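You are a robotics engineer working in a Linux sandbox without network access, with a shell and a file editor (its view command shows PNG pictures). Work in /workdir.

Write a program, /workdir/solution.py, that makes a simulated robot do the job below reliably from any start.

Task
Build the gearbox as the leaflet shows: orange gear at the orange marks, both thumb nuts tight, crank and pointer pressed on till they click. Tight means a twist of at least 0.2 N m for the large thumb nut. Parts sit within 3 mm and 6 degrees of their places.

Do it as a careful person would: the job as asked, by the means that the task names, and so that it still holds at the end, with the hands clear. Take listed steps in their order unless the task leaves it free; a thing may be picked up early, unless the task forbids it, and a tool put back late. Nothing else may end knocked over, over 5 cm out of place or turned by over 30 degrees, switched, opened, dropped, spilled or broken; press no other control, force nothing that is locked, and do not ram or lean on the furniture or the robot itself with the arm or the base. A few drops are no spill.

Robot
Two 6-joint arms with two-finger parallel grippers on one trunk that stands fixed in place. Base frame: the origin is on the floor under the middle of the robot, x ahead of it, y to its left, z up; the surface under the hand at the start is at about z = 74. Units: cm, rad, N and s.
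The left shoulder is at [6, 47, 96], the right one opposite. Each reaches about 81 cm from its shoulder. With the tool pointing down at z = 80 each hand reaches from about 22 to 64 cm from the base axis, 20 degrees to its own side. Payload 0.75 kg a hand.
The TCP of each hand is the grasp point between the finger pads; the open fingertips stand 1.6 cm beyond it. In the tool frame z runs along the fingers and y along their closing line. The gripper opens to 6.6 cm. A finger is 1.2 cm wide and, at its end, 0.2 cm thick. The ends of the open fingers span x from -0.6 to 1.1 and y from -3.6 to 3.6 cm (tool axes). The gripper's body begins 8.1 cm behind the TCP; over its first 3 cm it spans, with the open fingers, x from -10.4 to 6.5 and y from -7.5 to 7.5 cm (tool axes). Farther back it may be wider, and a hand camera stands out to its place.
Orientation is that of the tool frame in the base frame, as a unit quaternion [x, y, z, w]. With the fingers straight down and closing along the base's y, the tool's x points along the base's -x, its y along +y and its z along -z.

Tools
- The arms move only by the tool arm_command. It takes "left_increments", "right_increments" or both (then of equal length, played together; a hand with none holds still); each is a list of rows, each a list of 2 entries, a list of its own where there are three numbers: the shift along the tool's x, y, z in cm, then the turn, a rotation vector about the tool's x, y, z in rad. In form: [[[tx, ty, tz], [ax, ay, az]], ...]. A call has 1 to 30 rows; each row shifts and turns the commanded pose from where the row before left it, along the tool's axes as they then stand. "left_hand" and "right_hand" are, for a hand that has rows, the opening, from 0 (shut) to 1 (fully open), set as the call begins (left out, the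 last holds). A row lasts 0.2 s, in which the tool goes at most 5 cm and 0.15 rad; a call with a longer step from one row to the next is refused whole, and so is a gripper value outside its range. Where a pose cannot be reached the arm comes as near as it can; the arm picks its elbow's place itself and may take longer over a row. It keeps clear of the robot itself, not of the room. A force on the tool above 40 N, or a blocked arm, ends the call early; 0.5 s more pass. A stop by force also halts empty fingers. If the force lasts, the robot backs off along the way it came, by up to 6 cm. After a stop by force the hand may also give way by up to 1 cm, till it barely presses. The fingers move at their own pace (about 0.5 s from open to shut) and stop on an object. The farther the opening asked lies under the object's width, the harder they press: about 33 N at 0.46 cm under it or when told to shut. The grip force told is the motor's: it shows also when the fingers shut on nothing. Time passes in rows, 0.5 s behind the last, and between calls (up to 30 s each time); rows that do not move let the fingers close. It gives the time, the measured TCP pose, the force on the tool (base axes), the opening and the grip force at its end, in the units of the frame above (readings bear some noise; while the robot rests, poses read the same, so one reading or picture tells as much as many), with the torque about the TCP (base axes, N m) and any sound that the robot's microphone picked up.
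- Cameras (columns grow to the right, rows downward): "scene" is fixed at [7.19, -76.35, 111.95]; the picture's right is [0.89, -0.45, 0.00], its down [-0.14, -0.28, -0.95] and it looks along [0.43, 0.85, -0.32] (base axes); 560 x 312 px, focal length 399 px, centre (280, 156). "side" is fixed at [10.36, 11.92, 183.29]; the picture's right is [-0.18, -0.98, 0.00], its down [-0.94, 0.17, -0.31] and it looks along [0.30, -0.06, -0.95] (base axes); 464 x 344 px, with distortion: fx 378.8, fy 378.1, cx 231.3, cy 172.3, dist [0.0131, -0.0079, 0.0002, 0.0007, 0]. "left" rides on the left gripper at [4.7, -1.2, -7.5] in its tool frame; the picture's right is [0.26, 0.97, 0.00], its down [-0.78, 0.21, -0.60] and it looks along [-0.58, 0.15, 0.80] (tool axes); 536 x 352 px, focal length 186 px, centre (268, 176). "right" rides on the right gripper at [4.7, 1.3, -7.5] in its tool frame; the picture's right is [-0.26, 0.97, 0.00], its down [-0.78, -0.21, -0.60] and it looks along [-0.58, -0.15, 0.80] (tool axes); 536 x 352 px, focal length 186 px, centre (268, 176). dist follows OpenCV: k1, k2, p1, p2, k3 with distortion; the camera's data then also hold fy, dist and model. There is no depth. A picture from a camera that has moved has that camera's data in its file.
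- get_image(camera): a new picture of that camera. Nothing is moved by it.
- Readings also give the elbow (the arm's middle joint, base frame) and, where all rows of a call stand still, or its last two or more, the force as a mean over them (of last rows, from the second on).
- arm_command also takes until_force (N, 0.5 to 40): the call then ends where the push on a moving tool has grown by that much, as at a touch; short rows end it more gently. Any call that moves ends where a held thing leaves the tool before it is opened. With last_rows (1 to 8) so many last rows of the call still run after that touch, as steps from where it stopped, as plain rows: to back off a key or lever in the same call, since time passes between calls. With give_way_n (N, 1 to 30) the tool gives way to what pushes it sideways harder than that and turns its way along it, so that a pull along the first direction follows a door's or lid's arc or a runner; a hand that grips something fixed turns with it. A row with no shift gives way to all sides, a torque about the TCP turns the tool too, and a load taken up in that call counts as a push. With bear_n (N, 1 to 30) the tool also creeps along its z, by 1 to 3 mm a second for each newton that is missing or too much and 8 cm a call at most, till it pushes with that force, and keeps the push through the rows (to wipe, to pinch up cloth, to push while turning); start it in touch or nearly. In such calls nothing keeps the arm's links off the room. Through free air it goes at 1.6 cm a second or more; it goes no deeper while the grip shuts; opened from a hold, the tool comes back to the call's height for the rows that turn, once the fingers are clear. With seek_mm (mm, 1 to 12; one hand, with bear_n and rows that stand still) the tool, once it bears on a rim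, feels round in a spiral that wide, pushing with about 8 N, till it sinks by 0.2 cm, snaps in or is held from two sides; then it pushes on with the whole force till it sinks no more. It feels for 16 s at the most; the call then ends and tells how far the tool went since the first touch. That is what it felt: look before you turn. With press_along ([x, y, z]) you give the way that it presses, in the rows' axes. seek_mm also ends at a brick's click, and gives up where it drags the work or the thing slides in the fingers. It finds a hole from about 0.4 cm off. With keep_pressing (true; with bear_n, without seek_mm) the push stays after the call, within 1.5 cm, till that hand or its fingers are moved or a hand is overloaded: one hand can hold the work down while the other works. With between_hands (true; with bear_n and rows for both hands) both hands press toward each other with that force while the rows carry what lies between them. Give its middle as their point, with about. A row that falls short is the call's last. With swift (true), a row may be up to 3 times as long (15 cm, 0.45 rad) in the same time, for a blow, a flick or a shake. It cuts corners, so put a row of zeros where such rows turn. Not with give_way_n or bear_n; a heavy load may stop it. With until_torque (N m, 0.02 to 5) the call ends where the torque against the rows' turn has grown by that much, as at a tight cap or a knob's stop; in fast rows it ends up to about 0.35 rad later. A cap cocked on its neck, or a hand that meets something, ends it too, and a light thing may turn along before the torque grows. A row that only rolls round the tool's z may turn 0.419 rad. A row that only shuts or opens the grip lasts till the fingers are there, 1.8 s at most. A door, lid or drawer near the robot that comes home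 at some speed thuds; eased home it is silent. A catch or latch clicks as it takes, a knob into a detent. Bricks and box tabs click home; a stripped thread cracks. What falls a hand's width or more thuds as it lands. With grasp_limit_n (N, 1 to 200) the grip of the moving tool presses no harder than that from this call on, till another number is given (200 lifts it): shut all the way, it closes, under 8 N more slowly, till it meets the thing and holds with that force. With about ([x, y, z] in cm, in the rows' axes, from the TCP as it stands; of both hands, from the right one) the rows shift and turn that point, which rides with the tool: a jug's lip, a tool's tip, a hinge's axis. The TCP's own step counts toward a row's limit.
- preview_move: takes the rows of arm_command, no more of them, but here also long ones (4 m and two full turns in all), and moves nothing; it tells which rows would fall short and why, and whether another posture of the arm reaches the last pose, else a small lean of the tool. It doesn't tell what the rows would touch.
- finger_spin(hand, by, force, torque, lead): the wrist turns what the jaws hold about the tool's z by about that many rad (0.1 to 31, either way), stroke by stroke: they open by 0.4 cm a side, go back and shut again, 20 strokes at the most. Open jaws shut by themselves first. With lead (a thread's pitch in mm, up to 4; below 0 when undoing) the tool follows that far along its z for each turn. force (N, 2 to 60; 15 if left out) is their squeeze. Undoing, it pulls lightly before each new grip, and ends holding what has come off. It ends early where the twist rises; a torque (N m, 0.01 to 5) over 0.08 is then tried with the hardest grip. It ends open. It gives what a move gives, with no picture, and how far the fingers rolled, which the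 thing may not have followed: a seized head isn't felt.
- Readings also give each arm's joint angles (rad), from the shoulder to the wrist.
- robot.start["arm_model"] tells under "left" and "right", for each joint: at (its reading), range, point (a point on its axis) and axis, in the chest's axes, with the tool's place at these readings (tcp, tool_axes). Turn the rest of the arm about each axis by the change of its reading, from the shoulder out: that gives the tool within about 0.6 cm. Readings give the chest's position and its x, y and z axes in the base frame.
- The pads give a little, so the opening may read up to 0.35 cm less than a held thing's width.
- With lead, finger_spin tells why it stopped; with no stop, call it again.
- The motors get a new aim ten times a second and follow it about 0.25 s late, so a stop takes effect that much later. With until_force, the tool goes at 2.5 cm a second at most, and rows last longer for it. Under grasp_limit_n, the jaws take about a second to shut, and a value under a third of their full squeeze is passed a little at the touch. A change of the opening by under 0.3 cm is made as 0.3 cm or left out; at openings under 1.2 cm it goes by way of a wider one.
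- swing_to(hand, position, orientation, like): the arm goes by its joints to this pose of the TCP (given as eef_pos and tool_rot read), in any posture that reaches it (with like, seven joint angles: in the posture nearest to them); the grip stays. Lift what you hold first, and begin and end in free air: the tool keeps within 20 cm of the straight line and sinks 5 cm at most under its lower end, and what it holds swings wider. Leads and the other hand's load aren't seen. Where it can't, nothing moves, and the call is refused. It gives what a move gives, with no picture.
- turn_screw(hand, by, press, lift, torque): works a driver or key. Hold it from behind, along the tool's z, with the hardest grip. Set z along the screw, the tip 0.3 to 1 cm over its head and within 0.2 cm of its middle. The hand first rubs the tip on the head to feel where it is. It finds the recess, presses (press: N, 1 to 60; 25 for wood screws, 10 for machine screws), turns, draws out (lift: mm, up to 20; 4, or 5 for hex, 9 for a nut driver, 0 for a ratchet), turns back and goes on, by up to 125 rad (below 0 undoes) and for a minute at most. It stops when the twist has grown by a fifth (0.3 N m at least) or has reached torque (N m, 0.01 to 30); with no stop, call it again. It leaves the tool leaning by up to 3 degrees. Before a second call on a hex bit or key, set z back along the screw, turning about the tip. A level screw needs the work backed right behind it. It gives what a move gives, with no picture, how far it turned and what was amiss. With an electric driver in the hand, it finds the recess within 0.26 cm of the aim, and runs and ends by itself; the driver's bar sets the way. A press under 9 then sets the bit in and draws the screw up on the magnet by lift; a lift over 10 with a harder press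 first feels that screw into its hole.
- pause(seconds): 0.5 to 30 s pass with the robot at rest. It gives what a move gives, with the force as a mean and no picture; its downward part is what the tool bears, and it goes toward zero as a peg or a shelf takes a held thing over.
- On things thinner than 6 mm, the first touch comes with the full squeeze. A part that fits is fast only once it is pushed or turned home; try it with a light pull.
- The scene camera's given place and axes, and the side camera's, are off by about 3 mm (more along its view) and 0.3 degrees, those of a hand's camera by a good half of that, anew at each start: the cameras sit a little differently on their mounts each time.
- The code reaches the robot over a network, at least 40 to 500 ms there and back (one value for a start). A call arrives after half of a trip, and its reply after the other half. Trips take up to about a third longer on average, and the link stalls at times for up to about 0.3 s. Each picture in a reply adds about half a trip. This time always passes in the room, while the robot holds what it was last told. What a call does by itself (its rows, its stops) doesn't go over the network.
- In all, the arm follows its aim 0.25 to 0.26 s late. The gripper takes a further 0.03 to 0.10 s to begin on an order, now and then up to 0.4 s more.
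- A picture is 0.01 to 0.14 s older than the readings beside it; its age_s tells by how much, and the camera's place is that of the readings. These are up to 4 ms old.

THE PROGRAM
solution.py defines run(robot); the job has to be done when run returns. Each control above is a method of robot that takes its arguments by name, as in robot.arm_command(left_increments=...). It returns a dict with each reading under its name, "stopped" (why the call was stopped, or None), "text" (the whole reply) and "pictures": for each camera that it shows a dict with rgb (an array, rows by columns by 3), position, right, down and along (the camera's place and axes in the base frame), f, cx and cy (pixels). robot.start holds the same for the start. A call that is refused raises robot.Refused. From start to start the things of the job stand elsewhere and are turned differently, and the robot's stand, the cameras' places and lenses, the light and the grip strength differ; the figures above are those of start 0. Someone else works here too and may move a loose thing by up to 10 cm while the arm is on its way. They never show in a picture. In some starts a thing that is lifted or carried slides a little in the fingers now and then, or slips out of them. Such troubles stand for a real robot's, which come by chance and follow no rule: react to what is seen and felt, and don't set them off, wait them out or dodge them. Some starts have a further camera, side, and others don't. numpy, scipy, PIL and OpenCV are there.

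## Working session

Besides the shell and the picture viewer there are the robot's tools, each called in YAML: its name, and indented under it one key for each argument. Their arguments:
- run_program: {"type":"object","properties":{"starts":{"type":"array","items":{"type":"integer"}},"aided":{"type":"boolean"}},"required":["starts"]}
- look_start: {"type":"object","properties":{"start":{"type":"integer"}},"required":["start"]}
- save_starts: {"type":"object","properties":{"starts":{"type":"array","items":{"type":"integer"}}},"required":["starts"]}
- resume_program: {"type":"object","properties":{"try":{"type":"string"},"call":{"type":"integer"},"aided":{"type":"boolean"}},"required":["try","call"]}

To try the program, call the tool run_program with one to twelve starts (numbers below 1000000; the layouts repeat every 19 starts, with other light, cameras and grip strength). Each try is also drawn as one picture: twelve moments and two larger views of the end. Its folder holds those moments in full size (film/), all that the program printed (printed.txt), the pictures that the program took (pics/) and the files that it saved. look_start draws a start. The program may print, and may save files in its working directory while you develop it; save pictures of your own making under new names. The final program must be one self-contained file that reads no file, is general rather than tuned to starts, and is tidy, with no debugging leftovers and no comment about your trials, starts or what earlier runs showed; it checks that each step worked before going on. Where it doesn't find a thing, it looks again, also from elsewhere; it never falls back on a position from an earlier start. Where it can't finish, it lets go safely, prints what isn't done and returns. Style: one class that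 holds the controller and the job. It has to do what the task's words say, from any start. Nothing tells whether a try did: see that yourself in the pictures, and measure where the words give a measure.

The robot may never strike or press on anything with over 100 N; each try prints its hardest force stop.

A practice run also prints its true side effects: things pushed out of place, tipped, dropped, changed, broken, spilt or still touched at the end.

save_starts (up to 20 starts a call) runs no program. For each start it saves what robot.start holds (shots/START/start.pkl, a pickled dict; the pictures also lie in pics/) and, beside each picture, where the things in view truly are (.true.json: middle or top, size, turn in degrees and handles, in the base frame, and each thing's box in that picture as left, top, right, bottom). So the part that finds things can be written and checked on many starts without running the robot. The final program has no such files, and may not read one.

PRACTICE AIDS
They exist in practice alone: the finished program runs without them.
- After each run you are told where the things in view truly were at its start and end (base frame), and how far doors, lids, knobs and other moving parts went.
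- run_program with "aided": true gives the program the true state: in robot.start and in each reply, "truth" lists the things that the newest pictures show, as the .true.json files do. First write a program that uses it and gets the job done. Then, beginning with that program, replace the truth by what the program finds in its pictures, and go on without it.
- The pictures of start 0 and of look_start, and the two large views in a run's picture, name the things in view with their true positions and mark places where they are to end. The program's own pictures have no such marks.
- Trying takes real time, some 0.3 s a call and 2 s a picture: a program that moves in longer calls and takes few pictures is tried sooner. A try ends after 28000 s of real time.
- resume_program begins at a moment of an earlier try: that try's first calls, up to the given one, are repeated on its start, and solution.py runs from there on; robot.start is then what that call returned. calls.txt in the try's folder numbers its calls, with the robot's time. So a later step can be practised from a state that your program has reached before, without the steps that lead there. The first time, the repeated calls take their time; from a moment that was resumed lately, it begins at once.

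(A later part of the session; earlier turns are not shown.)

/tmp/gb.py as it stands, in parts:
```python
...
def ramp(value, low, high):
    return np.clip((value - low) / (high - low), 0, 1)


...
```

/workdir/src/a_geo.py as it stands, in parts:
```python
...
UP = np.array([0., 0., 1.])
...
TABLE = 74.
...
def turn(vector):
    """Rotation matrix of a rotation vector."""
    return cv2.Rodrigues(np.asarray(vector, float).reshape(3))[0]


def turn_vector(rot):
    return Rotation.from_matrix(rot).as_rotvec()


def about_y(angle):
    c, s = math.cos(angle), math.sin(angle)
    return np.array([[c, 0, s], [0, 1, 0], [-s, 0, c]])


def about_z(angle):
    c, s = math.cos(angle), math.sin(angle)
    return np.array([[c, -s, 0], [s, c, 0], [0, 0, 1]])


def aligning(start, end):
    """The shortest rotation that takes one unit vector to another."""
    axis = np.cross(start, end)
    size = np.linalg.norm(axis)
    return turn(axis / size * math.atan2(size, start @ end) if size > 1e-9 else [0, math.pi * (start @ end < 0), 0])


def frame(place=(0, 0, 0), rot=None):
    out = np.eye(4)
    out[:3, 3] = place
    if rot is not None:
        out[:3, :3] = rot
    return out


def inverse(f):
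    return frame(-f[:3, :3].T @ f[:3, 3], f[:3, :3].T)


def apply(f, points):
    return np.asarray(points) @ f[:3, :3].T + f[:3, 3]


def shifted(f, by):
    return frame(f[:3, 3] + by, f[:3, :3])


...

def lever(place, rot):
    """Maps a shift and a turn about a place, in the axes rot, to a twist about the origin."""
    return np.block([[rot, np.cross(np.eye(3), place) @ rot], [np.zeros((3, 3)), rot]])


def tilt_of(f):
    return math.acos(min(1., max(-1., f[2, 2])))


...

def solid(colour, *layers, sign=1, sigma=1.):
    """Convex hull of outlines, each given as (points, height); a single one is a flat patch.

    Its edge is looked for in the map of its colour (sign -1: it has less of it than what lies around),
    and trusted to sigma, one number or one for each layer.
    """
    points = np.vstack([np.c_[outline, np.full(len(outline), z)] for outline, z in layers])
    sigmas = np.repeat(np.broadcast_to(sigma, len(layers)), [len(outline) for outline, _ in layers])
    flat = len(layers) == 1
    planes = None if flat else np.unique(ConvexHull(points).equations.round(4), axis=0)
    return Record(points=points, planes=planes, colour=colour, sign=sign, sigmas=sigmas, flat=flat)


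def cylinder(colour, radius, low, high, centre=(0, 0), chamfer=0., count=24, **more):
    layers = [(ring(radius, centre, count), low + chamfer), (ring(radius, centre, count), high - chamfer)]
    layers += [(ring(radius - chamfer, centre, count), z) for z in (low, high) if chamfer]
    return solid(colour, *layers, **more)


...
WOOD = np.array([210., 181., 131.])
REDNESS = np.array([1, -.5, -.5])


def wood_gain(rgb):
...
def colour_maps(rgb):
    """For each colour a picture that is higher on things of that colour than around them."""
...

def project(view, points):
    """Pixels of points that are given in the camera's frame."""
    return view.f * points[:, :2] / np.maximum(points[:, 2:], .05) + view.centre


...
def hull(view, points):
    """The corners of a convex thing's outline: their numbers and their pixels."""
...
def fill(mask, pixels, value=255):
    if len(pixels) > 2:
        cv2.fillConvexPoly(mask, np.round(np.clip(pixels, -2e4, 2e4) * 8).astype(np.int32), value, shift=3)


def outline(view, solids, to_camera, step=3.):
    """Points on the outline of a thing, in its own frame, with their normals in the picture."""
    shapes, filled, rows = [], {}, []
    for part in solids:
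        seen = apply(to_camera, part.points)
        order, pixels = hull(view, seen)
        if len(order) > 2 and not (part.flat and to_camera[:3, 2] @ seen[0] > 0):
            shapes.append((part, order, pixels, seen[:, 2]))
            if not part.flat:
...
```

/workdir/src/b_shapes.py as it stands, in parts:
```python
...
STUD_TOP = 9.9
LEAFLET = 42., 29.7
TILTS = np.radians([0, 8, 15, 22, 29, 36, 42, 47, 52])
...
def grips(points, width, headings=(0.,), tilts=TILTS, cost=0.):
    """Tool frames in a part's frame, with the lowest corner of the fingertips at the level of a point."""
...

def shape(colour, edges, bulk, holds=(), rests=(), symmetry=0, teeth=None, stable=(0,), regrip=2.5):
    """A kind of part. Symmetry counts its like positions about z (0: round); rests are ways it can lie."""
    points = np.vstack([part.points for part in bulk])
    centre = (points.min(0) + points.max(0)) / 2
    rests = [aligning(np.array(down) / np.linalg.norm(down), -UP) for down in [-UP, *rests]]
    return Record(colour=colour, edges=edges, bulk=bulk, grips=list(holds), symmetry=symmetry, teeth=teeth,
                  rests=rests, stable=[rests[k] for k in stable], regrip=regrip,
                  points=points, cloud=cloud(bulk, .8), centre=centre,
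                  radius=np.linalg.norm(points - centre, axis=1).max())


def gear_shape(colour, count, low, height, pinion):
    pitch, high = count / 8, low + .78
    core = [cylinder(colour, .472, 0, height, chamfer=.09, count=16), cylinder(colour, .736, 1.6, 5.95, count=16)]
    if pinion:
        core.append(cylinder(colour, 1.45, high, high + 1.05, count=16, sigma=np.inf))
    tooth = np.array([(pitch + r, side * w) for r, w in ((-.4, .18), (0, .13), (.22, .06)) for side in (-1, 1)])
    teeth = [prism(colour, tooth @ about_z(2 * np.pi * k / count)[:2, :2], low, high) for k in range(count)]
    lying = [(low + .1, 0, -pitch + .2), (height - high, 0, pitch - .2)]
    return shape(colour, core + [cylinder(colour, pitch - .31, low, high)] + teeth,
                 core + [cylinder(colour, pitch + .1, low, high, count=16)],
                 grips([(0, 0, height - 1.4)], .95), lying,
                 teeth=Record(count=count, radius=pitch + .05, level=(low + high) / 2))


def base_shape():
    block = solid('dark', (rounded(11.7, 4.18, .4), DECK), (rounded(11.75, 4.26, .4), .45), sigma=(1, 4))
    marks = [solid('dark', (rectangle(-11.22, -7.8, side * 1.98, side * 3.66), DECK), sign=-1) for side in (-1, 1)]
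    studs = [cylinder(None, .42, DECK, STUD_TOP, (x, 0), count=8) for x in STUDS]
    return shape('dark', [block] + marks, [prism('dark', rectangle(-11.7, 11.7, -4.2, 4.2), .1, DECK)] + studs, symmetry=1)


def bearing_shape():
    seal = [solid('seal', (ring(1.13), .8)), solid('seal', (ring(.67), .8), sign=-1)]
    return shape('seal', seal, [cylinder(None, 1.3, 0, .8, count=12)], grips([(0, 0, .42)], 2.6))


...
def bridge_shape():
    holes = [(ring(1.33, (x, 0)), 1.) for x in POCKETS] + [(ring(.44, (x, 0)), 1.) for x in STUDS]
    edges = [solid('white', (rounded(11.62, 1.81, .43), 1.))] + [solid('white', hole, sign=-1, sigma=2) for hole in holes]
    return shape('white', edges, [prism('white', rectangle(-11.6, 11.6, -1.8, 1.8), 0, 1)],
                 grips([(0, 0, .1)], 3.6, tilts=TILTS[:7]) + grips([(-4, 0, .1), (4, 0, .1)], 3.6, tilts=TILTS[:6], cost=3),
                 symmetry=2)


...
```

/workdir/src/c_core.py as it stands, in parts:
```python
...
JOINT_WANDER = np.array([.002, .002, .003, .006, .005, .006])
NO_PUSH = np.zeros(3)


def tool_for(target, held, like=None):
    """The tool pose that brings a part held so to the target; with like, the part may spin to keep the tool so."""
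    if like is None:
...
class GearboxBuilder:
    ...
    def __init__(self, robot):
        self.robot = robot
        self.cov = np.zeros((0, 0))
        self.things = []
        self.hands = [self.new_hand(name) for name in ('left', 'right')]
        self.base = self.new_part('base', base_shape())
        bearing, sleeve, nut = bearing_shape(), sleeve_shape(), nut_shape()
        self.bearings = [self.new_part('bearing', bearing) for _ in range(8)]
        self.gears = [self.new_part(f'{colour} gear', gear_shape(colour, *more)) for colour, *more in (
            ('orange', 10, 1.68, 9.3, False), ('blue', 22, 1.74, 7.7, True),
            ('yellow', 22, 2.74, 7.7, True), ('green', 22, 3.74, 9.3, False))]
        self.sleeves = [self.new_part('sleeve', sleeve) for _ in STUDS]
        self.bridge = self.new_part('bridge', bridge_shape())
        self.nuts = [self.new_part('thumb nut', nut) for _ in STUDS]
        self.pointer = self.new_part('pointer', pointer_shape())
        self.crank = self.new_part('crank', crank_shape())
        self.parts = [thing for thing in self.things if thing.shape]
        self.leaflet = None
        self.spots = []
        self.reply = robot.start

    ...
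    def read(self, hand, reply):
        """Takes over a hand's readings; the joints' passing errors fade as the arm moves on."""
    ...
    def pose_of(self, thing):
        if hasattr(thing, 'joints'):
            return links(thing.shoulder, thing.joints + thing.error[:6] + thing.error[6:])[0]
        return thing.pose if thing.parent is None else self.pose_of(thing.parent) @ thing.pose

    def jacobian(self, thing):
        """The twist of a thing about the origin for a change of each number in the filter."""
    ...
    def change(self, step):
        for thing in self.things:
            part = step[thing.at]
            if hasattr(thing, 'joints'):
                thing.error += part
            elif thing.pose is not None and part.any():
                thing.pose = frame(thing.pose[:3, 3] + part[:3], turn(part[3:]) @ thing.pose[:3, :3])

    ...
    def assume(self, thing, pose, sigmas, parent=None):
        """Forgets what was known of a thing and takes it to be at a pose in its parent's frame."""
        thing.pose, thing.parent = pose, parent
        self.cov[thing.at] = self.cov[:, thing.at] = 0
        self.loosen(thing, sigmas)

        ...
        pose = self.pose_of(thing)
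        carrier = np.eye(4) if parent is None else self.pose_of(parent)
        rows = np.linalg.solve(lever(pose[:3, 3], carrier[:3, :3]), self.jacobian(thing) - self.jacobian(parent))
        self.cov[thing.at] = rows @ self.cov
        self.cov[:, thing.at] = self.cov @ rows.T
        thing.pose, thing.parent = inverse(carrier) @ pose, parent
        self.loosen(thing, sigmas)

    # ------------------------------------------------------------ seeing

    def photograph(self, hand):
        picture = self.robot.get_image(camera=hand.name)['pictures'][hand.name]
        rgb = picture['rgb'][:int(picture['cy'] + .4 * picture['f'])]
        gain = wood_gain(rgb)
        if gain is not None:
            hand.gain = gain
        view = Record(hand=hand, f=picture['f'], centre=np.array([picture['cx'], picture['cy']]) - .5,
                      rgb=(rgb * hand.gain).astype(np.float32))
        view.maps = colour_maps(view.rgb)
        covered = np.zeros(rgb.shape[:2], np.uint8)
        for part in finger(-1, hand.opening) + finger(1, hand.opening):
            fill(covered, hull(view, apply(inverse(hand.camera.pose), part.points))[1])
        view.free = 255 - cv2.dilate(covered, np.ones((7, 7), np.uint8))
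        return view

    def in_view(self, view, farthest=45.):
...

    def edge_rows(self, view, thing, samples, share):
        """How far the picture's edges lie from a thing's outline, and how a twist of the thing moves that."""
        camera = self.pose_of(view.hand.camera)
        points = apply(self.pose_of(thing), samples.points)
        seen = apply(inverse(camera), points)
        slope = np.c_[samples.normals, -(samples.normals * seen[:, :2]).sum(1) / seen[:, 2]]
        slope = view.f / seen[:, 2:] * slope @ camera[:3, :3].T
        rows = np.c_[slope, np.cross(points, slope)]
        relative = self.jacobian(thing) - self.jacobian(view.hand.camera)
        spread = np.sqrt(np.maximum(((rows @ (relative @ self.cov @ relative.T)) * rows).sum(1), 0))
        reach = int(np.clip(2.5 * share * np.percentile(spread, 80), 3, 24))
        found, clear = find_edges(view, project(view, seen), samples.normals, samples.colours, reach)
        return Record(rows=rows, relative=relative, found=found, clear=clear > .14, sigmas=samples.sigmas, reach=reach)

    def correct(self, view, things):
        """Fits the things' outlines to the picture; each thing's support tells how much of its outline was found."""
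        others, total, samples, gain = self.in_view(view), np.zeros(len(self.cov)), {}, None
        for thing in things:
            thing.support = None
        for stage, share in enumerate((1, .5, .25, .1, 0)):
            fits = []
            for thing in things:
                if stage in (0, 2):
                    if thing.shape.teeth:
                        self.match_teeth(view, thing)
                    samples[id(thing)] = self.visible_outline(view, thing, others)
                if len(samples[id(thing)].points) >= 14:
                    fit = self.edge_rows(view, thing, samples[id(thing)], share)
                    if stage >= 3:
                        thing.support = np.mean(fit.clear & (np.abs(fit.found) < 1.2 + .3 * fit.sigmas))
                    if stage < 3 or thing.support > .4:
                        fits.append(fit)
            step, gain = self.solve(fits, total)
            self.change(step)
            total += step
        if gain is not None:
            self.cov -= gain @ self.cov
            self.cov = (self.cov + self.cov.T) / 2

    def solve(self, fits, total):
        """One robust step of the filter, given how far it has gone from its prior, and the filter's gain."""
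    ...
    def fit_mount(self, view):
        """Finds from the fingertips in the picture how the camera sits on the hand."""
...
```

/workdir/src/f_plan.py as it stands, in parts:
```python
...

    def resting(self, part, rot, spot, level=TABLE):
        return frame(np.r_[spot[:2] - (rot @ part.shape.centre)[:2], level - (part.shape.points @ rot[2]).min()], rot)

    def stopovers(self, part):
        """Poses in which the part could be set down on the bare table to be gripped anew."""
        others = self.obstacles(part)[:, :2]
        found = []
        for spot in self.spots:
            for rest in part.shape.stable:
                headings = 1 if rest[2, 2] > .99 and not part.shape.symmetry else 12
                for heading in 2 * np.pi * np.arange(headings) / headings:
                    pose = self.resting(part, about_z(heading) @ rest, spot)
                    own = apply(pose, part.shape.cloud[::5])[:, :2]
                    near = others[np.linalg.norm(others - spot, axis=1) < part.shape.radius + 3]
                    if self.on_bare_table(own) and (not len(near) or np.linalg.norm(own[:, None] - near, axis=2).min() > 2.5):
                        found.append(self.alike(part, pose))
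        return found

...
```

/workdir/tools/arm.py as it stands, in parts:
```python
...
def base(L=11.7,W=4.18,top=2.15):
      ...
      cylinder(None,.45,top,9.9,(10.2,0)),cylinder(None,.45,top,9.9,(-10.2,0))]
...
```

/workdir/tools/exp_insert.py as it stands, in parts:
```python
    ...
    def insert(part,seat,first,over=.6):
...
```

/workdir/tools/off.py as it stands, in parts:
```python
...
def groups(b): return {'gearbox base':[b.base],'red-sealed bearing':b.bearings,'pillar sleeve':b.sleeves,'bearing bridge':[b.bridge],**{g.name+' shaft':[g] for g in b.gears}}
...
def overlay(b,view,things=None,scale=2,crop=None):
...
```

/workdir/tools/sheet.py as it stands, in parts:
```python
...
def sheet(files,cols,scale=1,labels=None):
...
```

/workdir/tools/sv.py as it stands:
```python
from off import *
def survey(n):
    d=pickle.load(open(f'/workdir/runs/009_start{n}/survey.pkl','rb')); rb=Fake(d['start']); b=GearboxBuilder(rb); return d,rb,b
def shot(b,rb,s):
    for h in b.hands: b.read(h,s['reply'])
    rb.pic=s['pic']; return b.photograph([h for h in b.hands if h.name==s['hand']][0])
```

View /workdir/view/a.png

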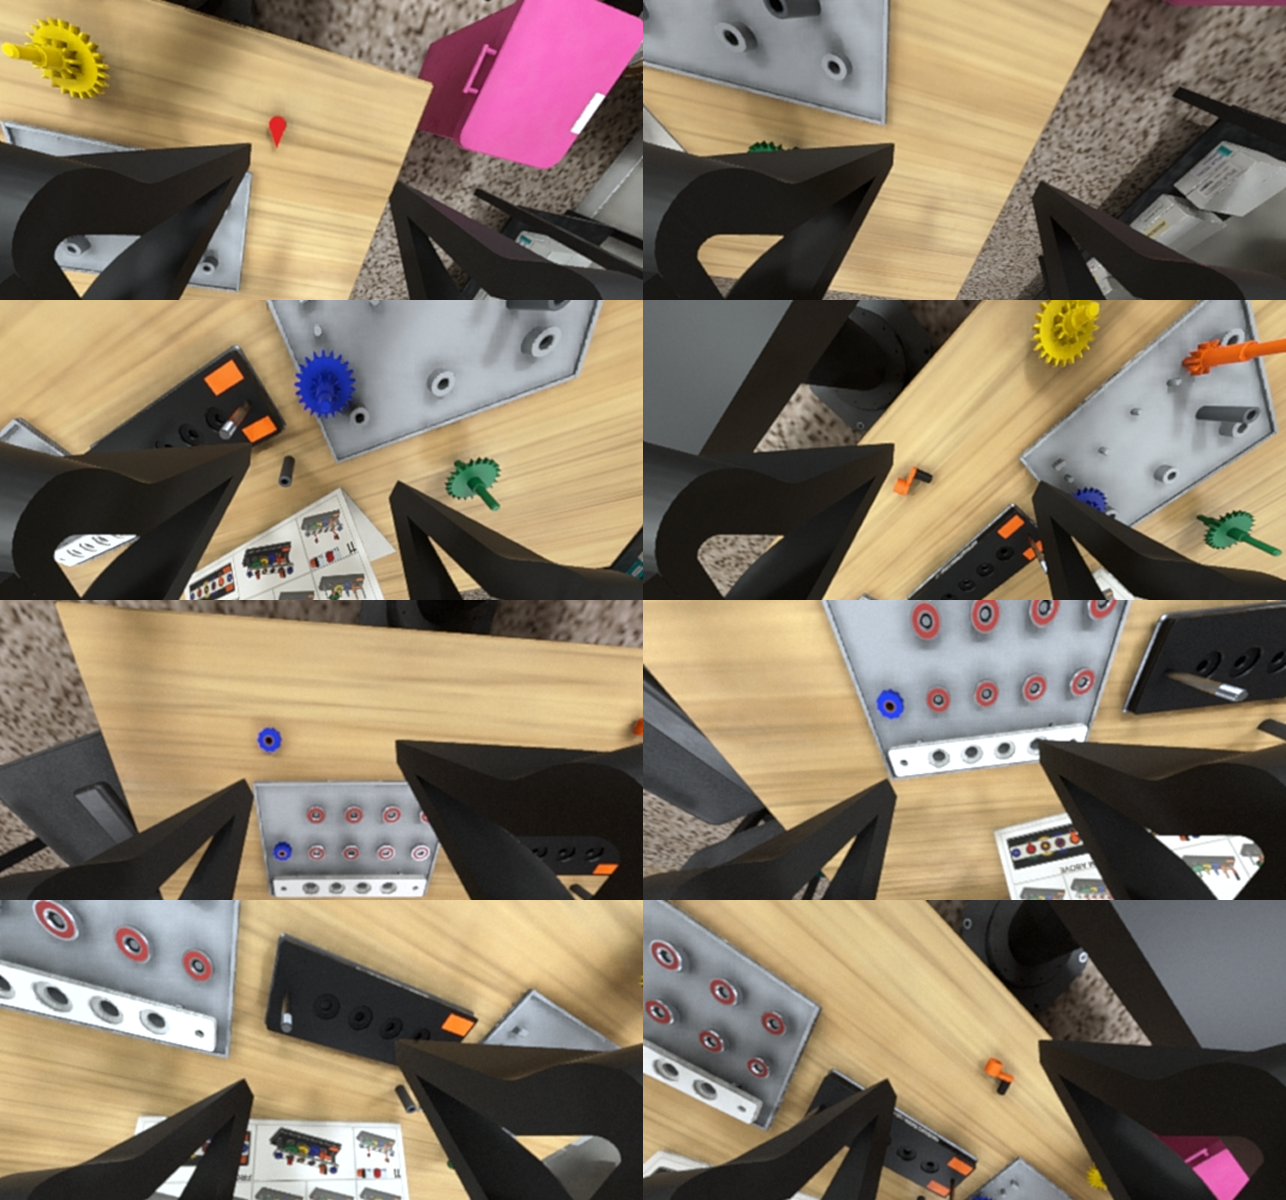

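```bash
cd /workdir && python - <<'E'
import sys; sys.path.insert(0,'tools')
from sv import *
ims=[]
def masks(rgb):
    r,g,b=cv2.split(cv2.GaussianBlur(rgb,(0,0),.8)+6); x,y=np.log(r/g),np.log(g/b)
    grey=ramp(np.hypot(x,y+.02),.25,.17)
    dark=ramp(g,125,100)*np.maximum(grey,ramp(np.maximum(r,np.maximum(g,b)),50,40))
    white=ramp(b,215,235)*grey
    wood=ramp(np.abs(x-.145),.11,.08)*ramp(np.abs(y-.33),.17,.13)*ramp(r,70,90)
    return dark,white,wood,grey
for n,k in ((19,4),(20,7),(22,5),(23,7),(24,4),(25,8),(26,7),(27,4),(28,8)):
    d,rb,b=survey(n); v=shot(b,rb,d['shots'][k]); dk,wh,wo,gr=masks(v.rgb)
    a=np.clip(v.rgb[...,::-1],0,255).astype(np.uint8)
    m=(np.dstack([dk*255+wh*255,wo*120+wh*255,wh*255+v.maps['seal']*255]).clip(0,255)*(v.free[...,None]>0)).astype(np.uint8)
    ims+=[a[:200],m[:200]]
cv2.imwrite('view/a.png',sheet(ims,4,.72))
E
```

```text
(no output)
```

View /workdir/view/a.png

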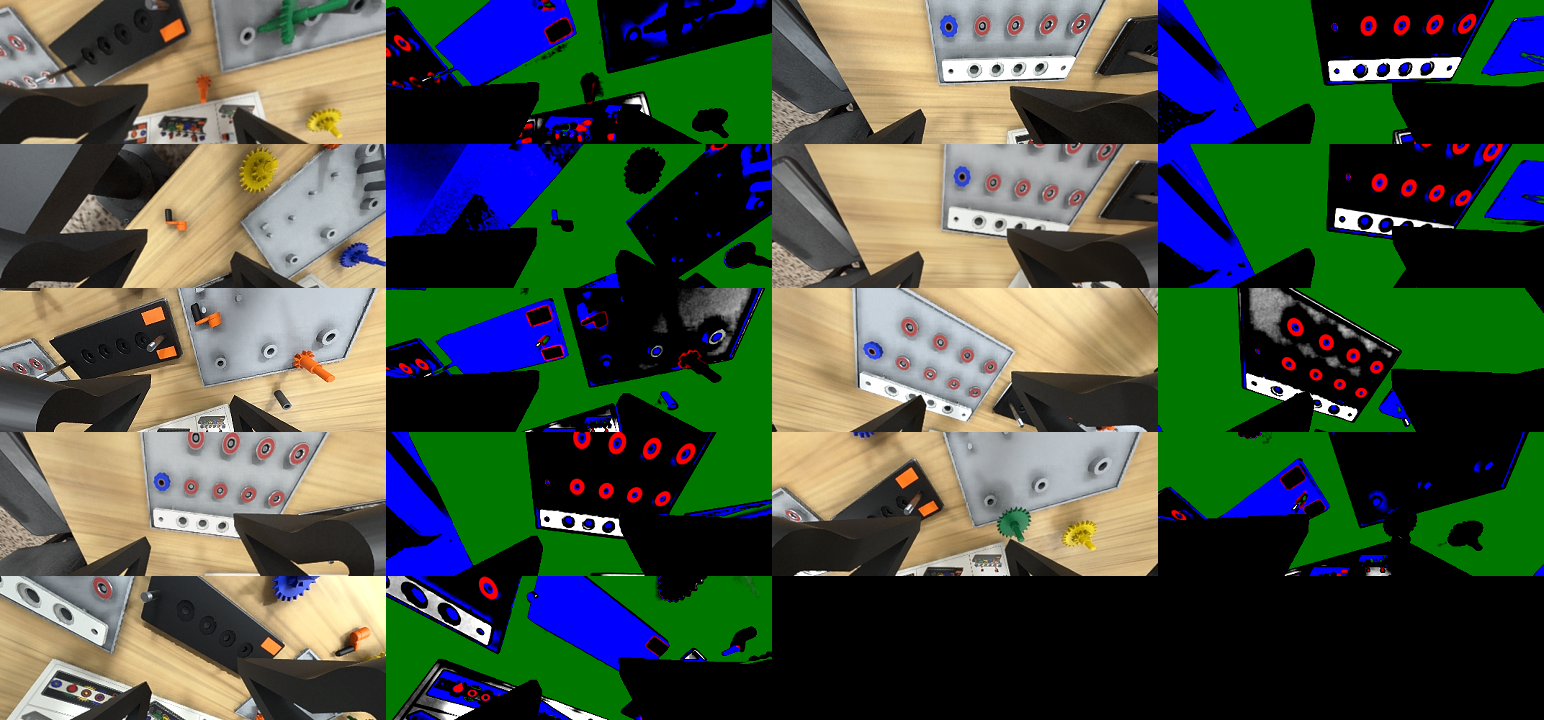

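```bash
cd /workdir && python - <<'E'
def sub(f,a,b):
    s=open(f).read(); assert s.count(a)==1,(f,a,s.count(a)); open(f,'w').write(s.replace(a,b))
sub('src/a_geo.py',"def solid(colour, *layers, sign=1, sigma=1.):","def solid(colour, *layers, sign=1, sigma=1., shows=None):")
sub('src/a_geo.py',"""    and trusted to sigma, one number or one for each layer.
""","""    and trusted to sigma, one number or one for each layer. A patch with less of it may show another colour.
""")
sub('src/a_geo.py',"return Record(points=points, planes=planes, colour=colour, sign=sign, sigmas=sigmas, flat=flat)",
"return Record(points=points, planes=planes, colour=colour, sign=sign, sigmas=sigmas, flat=flat,\n                  shows=colour if sign > 0 else shows)")
sub('src/a_geo.py',"""REDNESS = np.array([1, -.5, -.5])
""","""REDNESS = np.array([1, -.5, -.5])
COLOURS = (None, 'orange', 'yellow', 'green', 'blue', 'red', 'seal', 'dark', 'white')
""")
sub('src/a_geo.py',"""def project(view, points):""",'''def colour_masks(view):
    """For each colour, and for wood and for pale grey, the pixels that have it, by one or more thresholds."""
    r, g, b = cv2.split(cv2.GaussianBlur(view.rgb, (0, 0), .8) + 6)
    x, y = np.log(r / g), np.log(g / b)
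    grey = (np.hypot(x, y) < .22) | (np.maximum(r, np.maximum(g, b)) < 45)
    masks = {colour: [view.maps[colour] > .5] for colour in COLOURS[1:6]}
    masks['seal'] = [view.maps['seal'] > level for level in (.5, .2)]
    masks['dark'] = [grey & (g < level) for level in (105, 130, 80)]
    masks['white'] = [grey & (b > level) for level in (222, 200, 240)]
    masks['wood'] = [(np.abs(x - .145) < .1) & (np.abs(y - .33) < .15) & (r > 80)]
    masks['pale'] = [(np.hypot(x, y - .03) < .15) & (g > 115)]
    return masks


def project(view, points):''')
sub('src/a_geo.py',"""def outline(view, solids, to_camera, step=3.):""",'''def paint(view, solids, to_camera, size, corner=0., zoom=1.):
    """Draws solids into a window of the picture; each pixel holds the number of its colour."""
    out = np.zeros(size, np.uint8)
    placed = [(part, apply(to_camera, part.points)) for part in solids]
    for part, seen in sorted(placed, key=lambda item: 0 if item[0].flat else -np.linalg.norm(item[1].mean(0))):
        if not (part.flat and to_camera[:3, 2] @ seen[0] > 0):
            fill(out, (hull(view, seen)[1] - corner + .5) * zoom - .5, COLOURS.index(part.shows))
    return out


def middle_of(mask):
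    moments = cv2.moments(mask.astype(np.uint8), True)
    return np.array([moments['m10'], moments['m01']]) / moments['m00'] if moments['m00'] else None


def grown(mask, pixels):
    return cv2.dilate(mask.astype(np.uint8), np.ones((2 * pixels + 1,) * 2, np.uint8)) > 0


def climb(score, pose, moves, sizes=(1, .5, .25)):
    """Tries the moves, each a function of a pose and a size, for as long as they raise the score."""
    best = score(pose)
    for size in sizes:
        for _ in range(5):
            before = best
            for move in moves:
                for sign in (1, -1):
                    trial = move(pose, sign * size)
                    value = score(trial)
                    if value > best:
                        best, pose = value, trial
                        break
            if best < before + .003:
                break
    return best, pose


def outline(view, solids, to_camera, step=3.):''')
sub('src/a_geo.py',"""def lever(place, rot):""",'''def turned(f, vector, about):
    """A frame turned by a rotation vector about a point."""
    rot = turn(vector)
    return frame(about + rot @ (f[:3, 3] - about), rot @ f[:3, :3])


def lever(place, rot):''')
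s=open('src/b_shapes.py').read()
s=s.replace("teeth=None, stable=(0,), regrip=2.5):","teeth=None, stable=(0,), regrip=2.5, looks=None, level=.2):")
s=s.replace("points=points, cloud","looks=looks or edges, level=TABLE + level, points=points, cloud")
s=s.replace("level=(low + high) / 2))","level=(low + high) / 2),\n                 looks=core + [cylinder(colour, pitch + .03, low, high, count=16)])")
s=s.replace("DECK), sign=-1) for side in (-1, 1)]","DECK), sign=-1, shows='orange')\n             for side in (-1, 1)]")
s=s.replace("+ studs, symmetry=1)","+ studs, symmetry=1, level=.1)")
s=s.replace("grips([(0, 0, .42)], 2.6))","grips([(0, 0, .42)], 2.6), level=.7)")
s=s.replace("                 symmetry=2)","                 symmetry=2, level=1.1)")
open('src/b_shapes.py','w').write(s)
sub('src/c_core.py',"""    # ------------------------------------------------------------ seeing
""",'''    def pin(self, thing, other, pose, sigmas, axes):
        """Takes as measured that a thing stands to another as it would at this pose; the sigmas are in the given axes."""
        now = self.pose_of(thing)
        rows = np.linalg.solve(lever(now[:3, 3], axes), self.jacobian(thing) - self.jacobian(other))
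        miss = np.r_[(pose - now)[:3, 3] @ axes, turn_vector(pose[:3, :3] @ now[:3, :3].T) @ axes]
        gain = self.cov @ rows.T @ np.linalg.inv(rows @ self.cov @ rows.T + np.diag(np.square(sigmas)))
        self.change(gain @ miss)
        self.cov -= gain @ rows @ self.cov

    # ------------------------------------------------------------ seeing
''')
sub('src/c_core.py',"""        view.maps = colour_maps(view.rgb)
""","""        view.maps = colour_maps(view.rgb)
        view.masks = colour_masks(view)
""")
sub('src/c_core.py',"def edge_rows(self, view, thing, samples, share):","def edge_rows(self, view, thing, samples, share, farthest=24):")
sub('src/c_core.py',"reach = int(np.clip(2.5 * share * np.percentile(spread, 80), 3, 24))","reach = int(max(3, share * min(2.5 * np.percentile(spread, 80), farthest)))")
sub('src/c_core.py',"def correct(self, view, things):","def correct(self, view, things, farthest=24):")
sub('src/c_core.py',"samples[id(thing)], share)","samples[id(thing)], share, farthest)")
sub('src/c_core.py',"""        self.spots = []
""","""        self.wood, self.paper = np.zeros((2, len(GRID)))
""")
sub('src/c_core.py',"""NO_PUSH = np.zeros(3)
""","""NO_PUSH = np.zeros(3)
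FREE = 1e3
AREA = np.array([[14, -62], [90, 82]])
GRID = np.mgrid[AREA[0, 0]:AREA[1, 0], AREA[0, 1]:AREA[1, 1], TABLE:TABLE + 1].reshape(3, -1).T
""")
E
cat > src/e_find.py <<'E'

    # ------------------------------------------------------------ finding

    def ground(self, view, pixel, level):
        """Where a pixel's ray meets a level."""
        camera = self.pose_of(view.hand.camera)
        ray = camera[:3, :3] @ np.r_[(pixel - view.centre) / view.f, 1]
        return camera[:3, 3] + ray * (level - camera[2, 3]) / min(ray[2], -1e-3)

    def known_pixels(self, view):
        """For each pixel the number of the colour that known parts should give it."""
        to_camera = inverse(self.pose_of(view.hand.camera))
        out = np.zeros(view.free.shape, np.uint8)
        for part in sorted(self.in_view(view, 70.), key=lambda part: part is not self.base):
            drawn = paint(view, part.shape.looks, to_camera @ self.pose_of(part), out.shape)
            out[drawn > 0] = drawn[drawn > 0]
        return out

    def could_lie_at(self, place):
        before = self.leaflet is None or apply(inverse(self.leaflet), place)[2] > 0 or abs(apply(inverse(self.leaflet), place)[0]) > 30
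        return before and (AREA[0] < place[:2]).all() and (place[:2] < AREA[1]).all()

    def blobs(self, view, kind):
        """Windows on the patches of a part's colour that no known part accounts for."""
        known, camera = self.known_pixels(view), self.pose_of(view.hand.camera)
        usable = (view.free > 0) & ~grown(known == COLOURS.index(kind.colour), 3)
        for colour in {'yellow', 'green', 'blue', 'orange'} - {part.shows for part in kind.looks}:
            usable &= ~view.masks[colour][0]
        ground = view.masks['wood'][0] | view.masks['pale'][0] | grown(known, 2)
        for mask in view.masks[kind.colour]:
            mask = mask & usable
            joined = cv2.morphologyEx(mask.astype(np.uint8), cv2.MORPH_CLOSE if kind.colour == 'seal' else cv2.MORPH_OPEN, np.ones((2, 2)))
            count, labels, boxes, middles = cv2.connectedComponentsWithStats(joined)
            for label in np.flatnonzero(boxes[1:, 4] > 25) + 1:
                place = self.ground(view, middles[label], kind.level + .7)
                seen = apply(inverse(camera), place)
                size = 2 * kind.radius * view.f / seen[2]
                if np.linalg.norm(seen) > 50 or not .28 < boxes[label, 2:4].max() / size < 2.4 or not self.could_lie_at(place):
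                    continue
                blob = grown(labels == label, 1) & mask
                around = grown(blob, 6) & ~grown(blob, 3) & (view.free > 0)
                if ground[around].sum() < .6 * around.sum():
                    continue
                width = min(1.1 * boxes[label, 2:4].max() + size, 700)
                zoom, corner = 90 / width, middles[label] - width / 2
                warp = np.c_[zoom * np.eye(2), (.5 - corner) * zoom - .5]
                cut = lambda picture: cv2.warpAffine(picture.astype(np.float32), warp, (90, 90))
                others = {COLOURS.index(part.shows): cut(view.masks[part.shows][0]) for part in kind.looks
                          if part.shows not in (None, kind.colour)}
                yield Record(corner=corner, zoom=zoom, mask=cut(blob), usable=cut(usable) > .5, others=others, place=place)

    def likeness(self, view, kind, blob, to_camera):
        """How well a part at a pose covers a blob, the share of it that is in sight, and that share's pixels."""
        drawn = paint(view, kind.looks, to_camera, blob.mask.shape, blob.corner, blob.zoom)
        own = drawn == COLOURS.index(kind.colour)
        seen = own & blob.usable
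        both = blob.mask[seen].sum()
        value = both / (seen.sum() + blob.mask.sum() - both)
        for number, mask in blob.others.items():
            patch = (drawn == number) & blob.usable
            value *= .7 + .3 * mask[patch].sum() / (patch.sum() + 2)
        return value, seen.sum() / (own.sum() + 1), seen

    def match(self, view, kind, blob):
        """The pose in which a part looks most like a blob: in one of its ways to lie, unless another is clearly better."""
        camera = self.pose_of(view.hand.camera)
        to_camera = inverse(camera)
        spot_of = lambda mask: self.ground(view, (middle_of(mask) + .5) / blob.zoom - .5 + blob.corner, kind.level + .7)
        goal, trials = spot_of(blob.mask > .3), []
        for rest in kind.rests:
            count = 1 if abs(rest[2, 2]) > .99 and not kind.symmetry else 24 // (kind.symmetry or 1)
            for heading in np.arange(count) * np.pi / 12:
                pose = self.resting(kind, about_z(heading) @ rest, blob.place, kind.level)
                for _ in range(3):
                    value, _, seen = self.likeness(view, kind, blob, to_camera @ pose)
                    trials.append((value, pose, rest))
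                    if not seen.any():
                        break
                    pose = shifted(pose, goal - spot_of(seen))
        trials.sort(key=lambda trial: -trial[0])
        if trials[0][0] < .3:
            return None

        def score(pose):
            lowest = apply(pose, kind.points)[:, 2].min() - TABLE
            return self.likeness(view, kind, blob, to_camera @ pose)[0] - .3 * max(0, -lowest) - .02 * max(0, lowest - 1.3)

        centre = lambda pose: apply(pose, kind.centre)
        ray = (blob.place - camera[:3, 3]) / np.linalg.norm(blob.place - camera[:3, 3])
        slides = [lambda pose, size, way=way: shifted(pose, size * way) for way in .12 * math.sqrt(kind.radius) * np.eye(3)[:2]]
        slides += [lambda pose, size: shifted(pose, size * ray)] * (kind is not self.base.shape)
        turns = [lambda pose, size, axis=axis: turned(pose, size * axis, centre(pose)) for axis in .2 * np.eye(3)]
        starts = {id(rest): pose for value, pose, rest in reversed(trials) if value > trials[0][0] - .15}
        lying = [climb(score, pose, slides + turns[2:]) for pose in starts.values()]
        value, pose = max(lying, key=lambda found: found[0])
        rests = True
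        if value < .85 and kind is not self.base.shape:
            other = max((climb(score, pose, slides + turns) for _, pose in lying), key=lambda found: found[0])
            if other[0] > value + .08:
                (value, pose), rests = other, False
        return Record(value=value, pose=pose, rests=rests, share=self.likeness(view, kind, blob, to_camera @ pose)[1])

    def recognise(self, view, kind):
        """All places in a picture where a part of this kind may lie that isn't known, the likeliest first."""
        found = [self.match(view, kind, blob) for blob in self.blobs(view, kind)]
        found = sorted((one for one in found if one and one.value > .6 and one.share > .6), key=lambda one: -one.value)
        return [one for k, one in enumerate(found)
                if all(np.linalg.norm((one.pose - other.pose)[:2, 3]) > 1.5 for other in found[:k])]

    def sight(self, view, part, pose):
        """Takes a recognised pose as a rough measurement, and fits the outline from there."""
        ray = (pose - self.pose_of(view.hand.camera))[:3, 3]
        self.pin(part, view.hand.camera, pose, [.15, .15, 1., .1, .1, .05], aligning(UP, ray / np.linalg.norm(ray)))
        self.correct(view, [part], 5)

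    def discover(self, view):
        """Looks in a picture for the parts whose places aren't known."""
        for kind in {id(part.shape): part.shape for part in self.parts if part.pose is None}.values():
            for found in self.recognise(view, kind):
                part = next((part for part in self.parts if part.shape is kind and part.pose is None), None)
                if part is not None:
                    tilt = .03 if found.rests else .15
                    self.assume(part, found.pose, [4, 4, .01, .001, .001, .3] if part is self.base else
                                [2, 2, .4 if found.rests else 1.5, tilt, tilt, .3])
                    self.sight(view, part, found.pose)
                    if (part.support or 0) < .5:
                        part.pose = None
            if self.base.pose is None or self.leaflet is None:
                break

    def map_table(self, view):
        """Notes for each square centimetre of the table that is in sight whether it shows wood or something pale."""
        seen = apply(inverse(self.pose_of(view.hand.camera)), GRID)
        near = np.flatnonzero((seen[:, 2] > 5) & (np.linalg.norm(seen, axis=1) < 55))
        pixels = np.round(project(view, seen[near])).astype(int)
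        inside = (pixels >= 0).all(1) & (pixels < view.free.shape[::-1]).all(1)
        near, (u, v) = near[inside], pixels[inside].T
        clear = (view.free[v, u] > 0) & ~grown(self.known_pixels(view), 3)[v, u]
        near, u, v = near[clear], u[clear], v[clear]
        self.wood[near] += .5 * (2. * view.masks['wood'][0][v, u] - 1 - self.wood[near])
        self.paper[near] += .5 * (view.masks['pale'][0][v, u] - self.paper[near])

    def on_table(self, values, points):
        """What a map of the table holds at these points."""
        cells = np.clip(np.round(points[..., :2] - AREA[0]).astype(int), 0, AREA[1] - AREA[0] - 1)
        return values.reshape(AREA[1] - AREA[0])[cells[..., 0], cells[..., 1]]

    def find_leaflet(self):
        """Finds the leaflet's lower edge, behind the base, with wood before it and paper behind it."""
        along = np.arange(-20, 21, 2.)
        strips = [np.array([(x, y) for x in depths for y in ys]) for depths, ys in (
            ((-2, -1), along), ((1, 2), along), ((1, 2, 3), (-24, -23, 23, 24)))]
        places = self.pose_of(self.base)[:2, 3] + np.mgrid[10:34:.5, -18:18].reshape(2, -1).T
        best = 0.
        for heading in np.radians(np.arange(-40, 41, 2)):
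            before, behind, beside = (places[:, None] + strip @ about_z(heading)[:2, :2].T for strip in strips)
            scores = self.on_table(self.wood, before).mean(1) + self.on_table(self.paper - self.wood, behind).mean(1) / 2
            scores += .3 * self.on_table(self.wood, beside).mean(1)
            if scores.max() > best:
                best, place, yaw = scores.max(), places[scores.argmax()], heading
        if best > .9:
            self.leaflet = frame([*place, TABLE], about_z(yaw) @ about_y(LEAFLET_LEAN) @ np.array([[0, 0, -1], [-1, 0, 0], [0, 1, 0]]))
        return best
E
python - <<'E'
def sub(f,a,b):
    s=open(f).read(); assert s.count(a)==1,(f,a,s.count(a)); open(f,'w').write(s.replace(a,b))
sub('/workdir/src/b_shapes.py',"LEAFLET = 42., 29.7","LEAFLET, LEAFLET_LEAN = (42., 29.7), .42")
sub('/workdir/src/f_plan.py',"""    def resting(self, part, rot, spot, level=TABLE):
        return frame(np.r_[spot[:2] - (rot @ part.shape.centre)[:2], level - (part.shape.points @ rot[2]).min()], rot)""",
"""    def resting(self, kind, rot, spot, level=TABLE):
        return frame(np.r_[spot[:2] - (rot @ kind.centre)[:2], level - (kind.points @ rot[2]).min()], rot)""")
sub('/workdir/src/f_plan.py',"self.resting(part, about_z","self.resting(part.shape, about_z")
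E
cat > tools/t_find.py <<'E'
from sv import *
def true_err(b,T,part):
    name=[n for n,L in groups(b).items() if any(p is part for p in L)]
    c=apply(b.pose_of(part),part.shape.centre)
    if not name: return f'{c.round(1)} t{np.degrees(tilt_of(part.pose)):.0f}'
    t=min([t for t in T if t['name']==name[0]],key=lambda t:np.linalg.norm(c-t['centre'])); e=c-t['centre']
    if part is b.base: e[2]=0
    dt=np.degrees(tilt_of(part.pose))-t['tilt']
    return f'{np.linalg.norm(e):.1f}'+(f'/t{dt:.0f}' if abs(dt)>4 else '')
for n in map(int,sys.argv[1:]):
    d,rb,b=survey(n); T=d['start']['truth']; ims=[]; t0=time.time()
    for s in d['shots'][:2]: b.fit_mount(shot(b,rb,s))
    S=d['shots']; cal=set()
    for k in (8,4,9,5,7):
        v=shot(b,rb,S[k])
        if b.base.pose is None: b.discover(v)
        elif v.hand.name not in cal:
            p,b.base.pose=b.base.pose,None; f=b.recognise(v,b.base.shape); b.base.pose=p
            if f: b.sight(v,b.base,f[0].pose)
            else: continue
        if b.base.pose is not None: cal.add(v.hand.name); b.correct(v,[b.base]); b.map_table(v)
    if b.base.pose is None: print(n,'NO BASE'); continue
    print(n,'cal',cal,'leaflet',round(b.find_leaflet(),2),b.leaflet is not None and (b.leaflet[:2,3]-b.base.pose[:2,3]).round(1))
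    for k in (8,4,9,5,7,6,2,3,0,1):
        v=shot(b,rb,S[k]); b.correct(v,b.in_view(v,32.)); b.discover(v); b.map_table(v)
        im=overlay(b,v,scale=1)
        if b.leaflet is not None:
            px=project(v,apply(inverse(b.pose_of(v.hand.camera))@b.leaflet,[[-21,10,0],[-21,0,0],[21,0,0],[21,10,0]])); cv2.polylines(im,[np.clip(px,-5000,5000).astype(np.int32)],False,(255,0,255))
        ims.append(im)
    print('   ',f'{time.time()-t0:.1f}s',' '.join(f"{p.name[:4]}:{true_err(b,T,p) if p.pose is not None else 'MISSING'}" for p in b.parts))
    cv2.imwrite(f'/workdir/view/f{n}.png',sheet(ims[:8],2,1.2))
E
python tools/t_find.py 19 20 21 22 23 24 25 26 27 28
```

```text
19 cal {'right', 'left'} leaflet 1.35 [16.  2.]
    4.9s base:0.4 bear:0.5 bear:1.5 bear:0.8 bear:0.5 bear:0.5 bear:0.5 bear:0.5 bear:0.5 oran:0.1 blue:1.6/t117 yell:0.3 gree:0.6 slee:54.2/t45 slee:48.3/t90 brid:0.4 thum:[ 44.1 -33.7  74.5] t0 thum:[ 29.1 -28.1  74.5] t0 poin:[54.8 57.4 74.6] t90 cran:[29.9 16.1 75.1] t95
20 cal {'right', 'left'} leaflet 1.44 [17.5 -6. ]
    4.3s base:0.1 bear:0.2 bear:0.2 bear:0.3 bear:0.3 bear:0.3 bear:0.2 bear:0.3 bear:0.3 oran:0.2 blue:0.2 yell:1.6/t109 gree:0.1 slee:2.4/t90 slee:30.3/t45 brid:0.3 thum:[ 46.4 -34.4  74.9] t0 thum:[ 28.6 -26.8  74.3] t0 poin:[45.7 38.5 74.8] t0 cran:[28.7 12.9 75.1] t95
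21 cal {'right', 'left'} leaflet 1.44 [19.5 -5. ]
    4.5s base:1.0 bear:1.2 bear:1.1 bear:1.2 bear:1.1 bear:1.0 bear:1.0 bear:1.0 bear:1.1 oran:1.0 blue:0.9 yell:0.7/t48 gree:1.1 slee:1.0 slee:1.7/t90 brid:1.1 thum:[ 52.2 -38.6  74.5] t0 thum:[ 36.4 -39.9  74.2] t0 poin:[33.4 44.5 74.9] t179 cran:[32.4  4.1 75.1] t96
22 cal {'right', 'left'} leaflet 1.55 [13.  3.]
    5.5s base:0.4 bear:0.4 bear:0.4 bear:0.4 bear:0.4 bear:0.4 bear:0.3 bear:0.4 bear:0.4 oran:0.5 blue:MISSING yell:0.3 gree:1.9/t119 slee:2.9/t90 slee:2.2/t90 brid:0.4 thum:[ 50.4 -33.4  74.5] t0 thum:[ 34.2 -43.2  74.2] t0 poin:[31.7 49.3 75. ] t179 cran:[29.6 11.6 74.9] t95
23 cal {'right', 'left'} leaflet 1.37 [20.5 -3. ]
    3.1s base:0.2 bear:0.2 bear:0.2 bear:0.1 bear:0.1 bear:0.1 bear:0.2 bear:0.3 bear:0.3 oran:0.3 blue:0.2 yell:0.2 gree:2.2/t118 slee:2.8/t91 slee:9.9/t90 brid:0.4 thum:[ 45.5 -32.8  75.1] t1 thum:[ 30.9 -39.3  74.4] t0 poin:[39.7 34.3 74.9] t0 cran:[31.  23.2 75.4] t95
24 cal {'right', 'left'} leaflet 1.36 [21.5  3. ]
    3.9s base:1.0 bear:1.2 bear:1.1 bear:1.0 bear:1.2 bear:1.1 bear:1.3 bear:1.3 bear:1.2 oran:1.0 blue:0.5 yell:0.7 gree:2.4/t119 slee:24.2/t7 slee:0.9 brid:1.3 thum:[ 32.5 -18.7  74.4] t0 thum:[ 48.5 -39.5  74.8] t0 poin:[34.2 27.  74.6] t0 cran:[45.7 18.  75.4] t95
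25 cal {'left'} leaflet 0.85 False
    1.4s base:0.4 bear:0.5 bear:0.4 bear:0.7 bear:0.4 bear:0.6 bear:0.6 bear:0.8 bear:0.7 oran:0.6 blue:MISSING yell:MISSING gree:MISSING slee:MISSING slee:MISSING brid:MISSING thum:MISSING thum:MISSING poin:MISSING cran:MISSING
26 cal {'right', 'left'} leaflet 1.27 [18. -9.]
    3.7s base:0.3 bear:0.3 bear:1.5 bear:0.2 bear:0.3 bear:0.4 bear:0.3 bear:0.3 bear:0.3 oran:44.4/t60 blue:2.2/t116 yell:2.3/t121 gree:2.4/t118 slee:2.8/t92 slee:14.7/t25 brid:0.3 thum:[35.9 -1.4 82.2] t120 thum:[ 49.7 -38.8  74.6] t0 poin:[70.5 30.  74.7] t90 cran:MISSING
27 cal {'right', 'left'} leaflet 1.18 [15.5  1. ]
    5.1s base:0.3 bear:0.4 bear:0.4 bear:0.8 bear:0.3 bear:0.3 bear:0.3 bear:0.3 bear:0.3 oran:0.4 blue:0.4 yell:0.3 gree:2.4/t118 slee:46.2/t16 slee:13.0/t32 brid:0.3 thum:[ 51.  -38.3  74.5] t0 thum:[ 28.1 -33.4  74.2] t0 poin:[56.6 48.  74.6] t89 cran:[40.4 18.  75.5] t94
28 cal {'right', 'left'} leaflet 1.46 [19.5 -4. ]
    5.4s base:0.3 bear:0.3 bear:0.3 bear:0.3 bear:0.2 bear:0.2 bear:0.2 bear:0.3 bear:0.6 oran:0.8 blue:0.9/t35 yell:0.3 gree:0.3 slee:2.1/t90 slee:2.9/t90 brid:0.4 thum:[37.3 -4.3 82. ] t129 thum:[ 49.3 -43.6  74.6] t0 poin:[28.8 31.8 74.8] t179 cran:[34.1 16.  75. ] t96
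```

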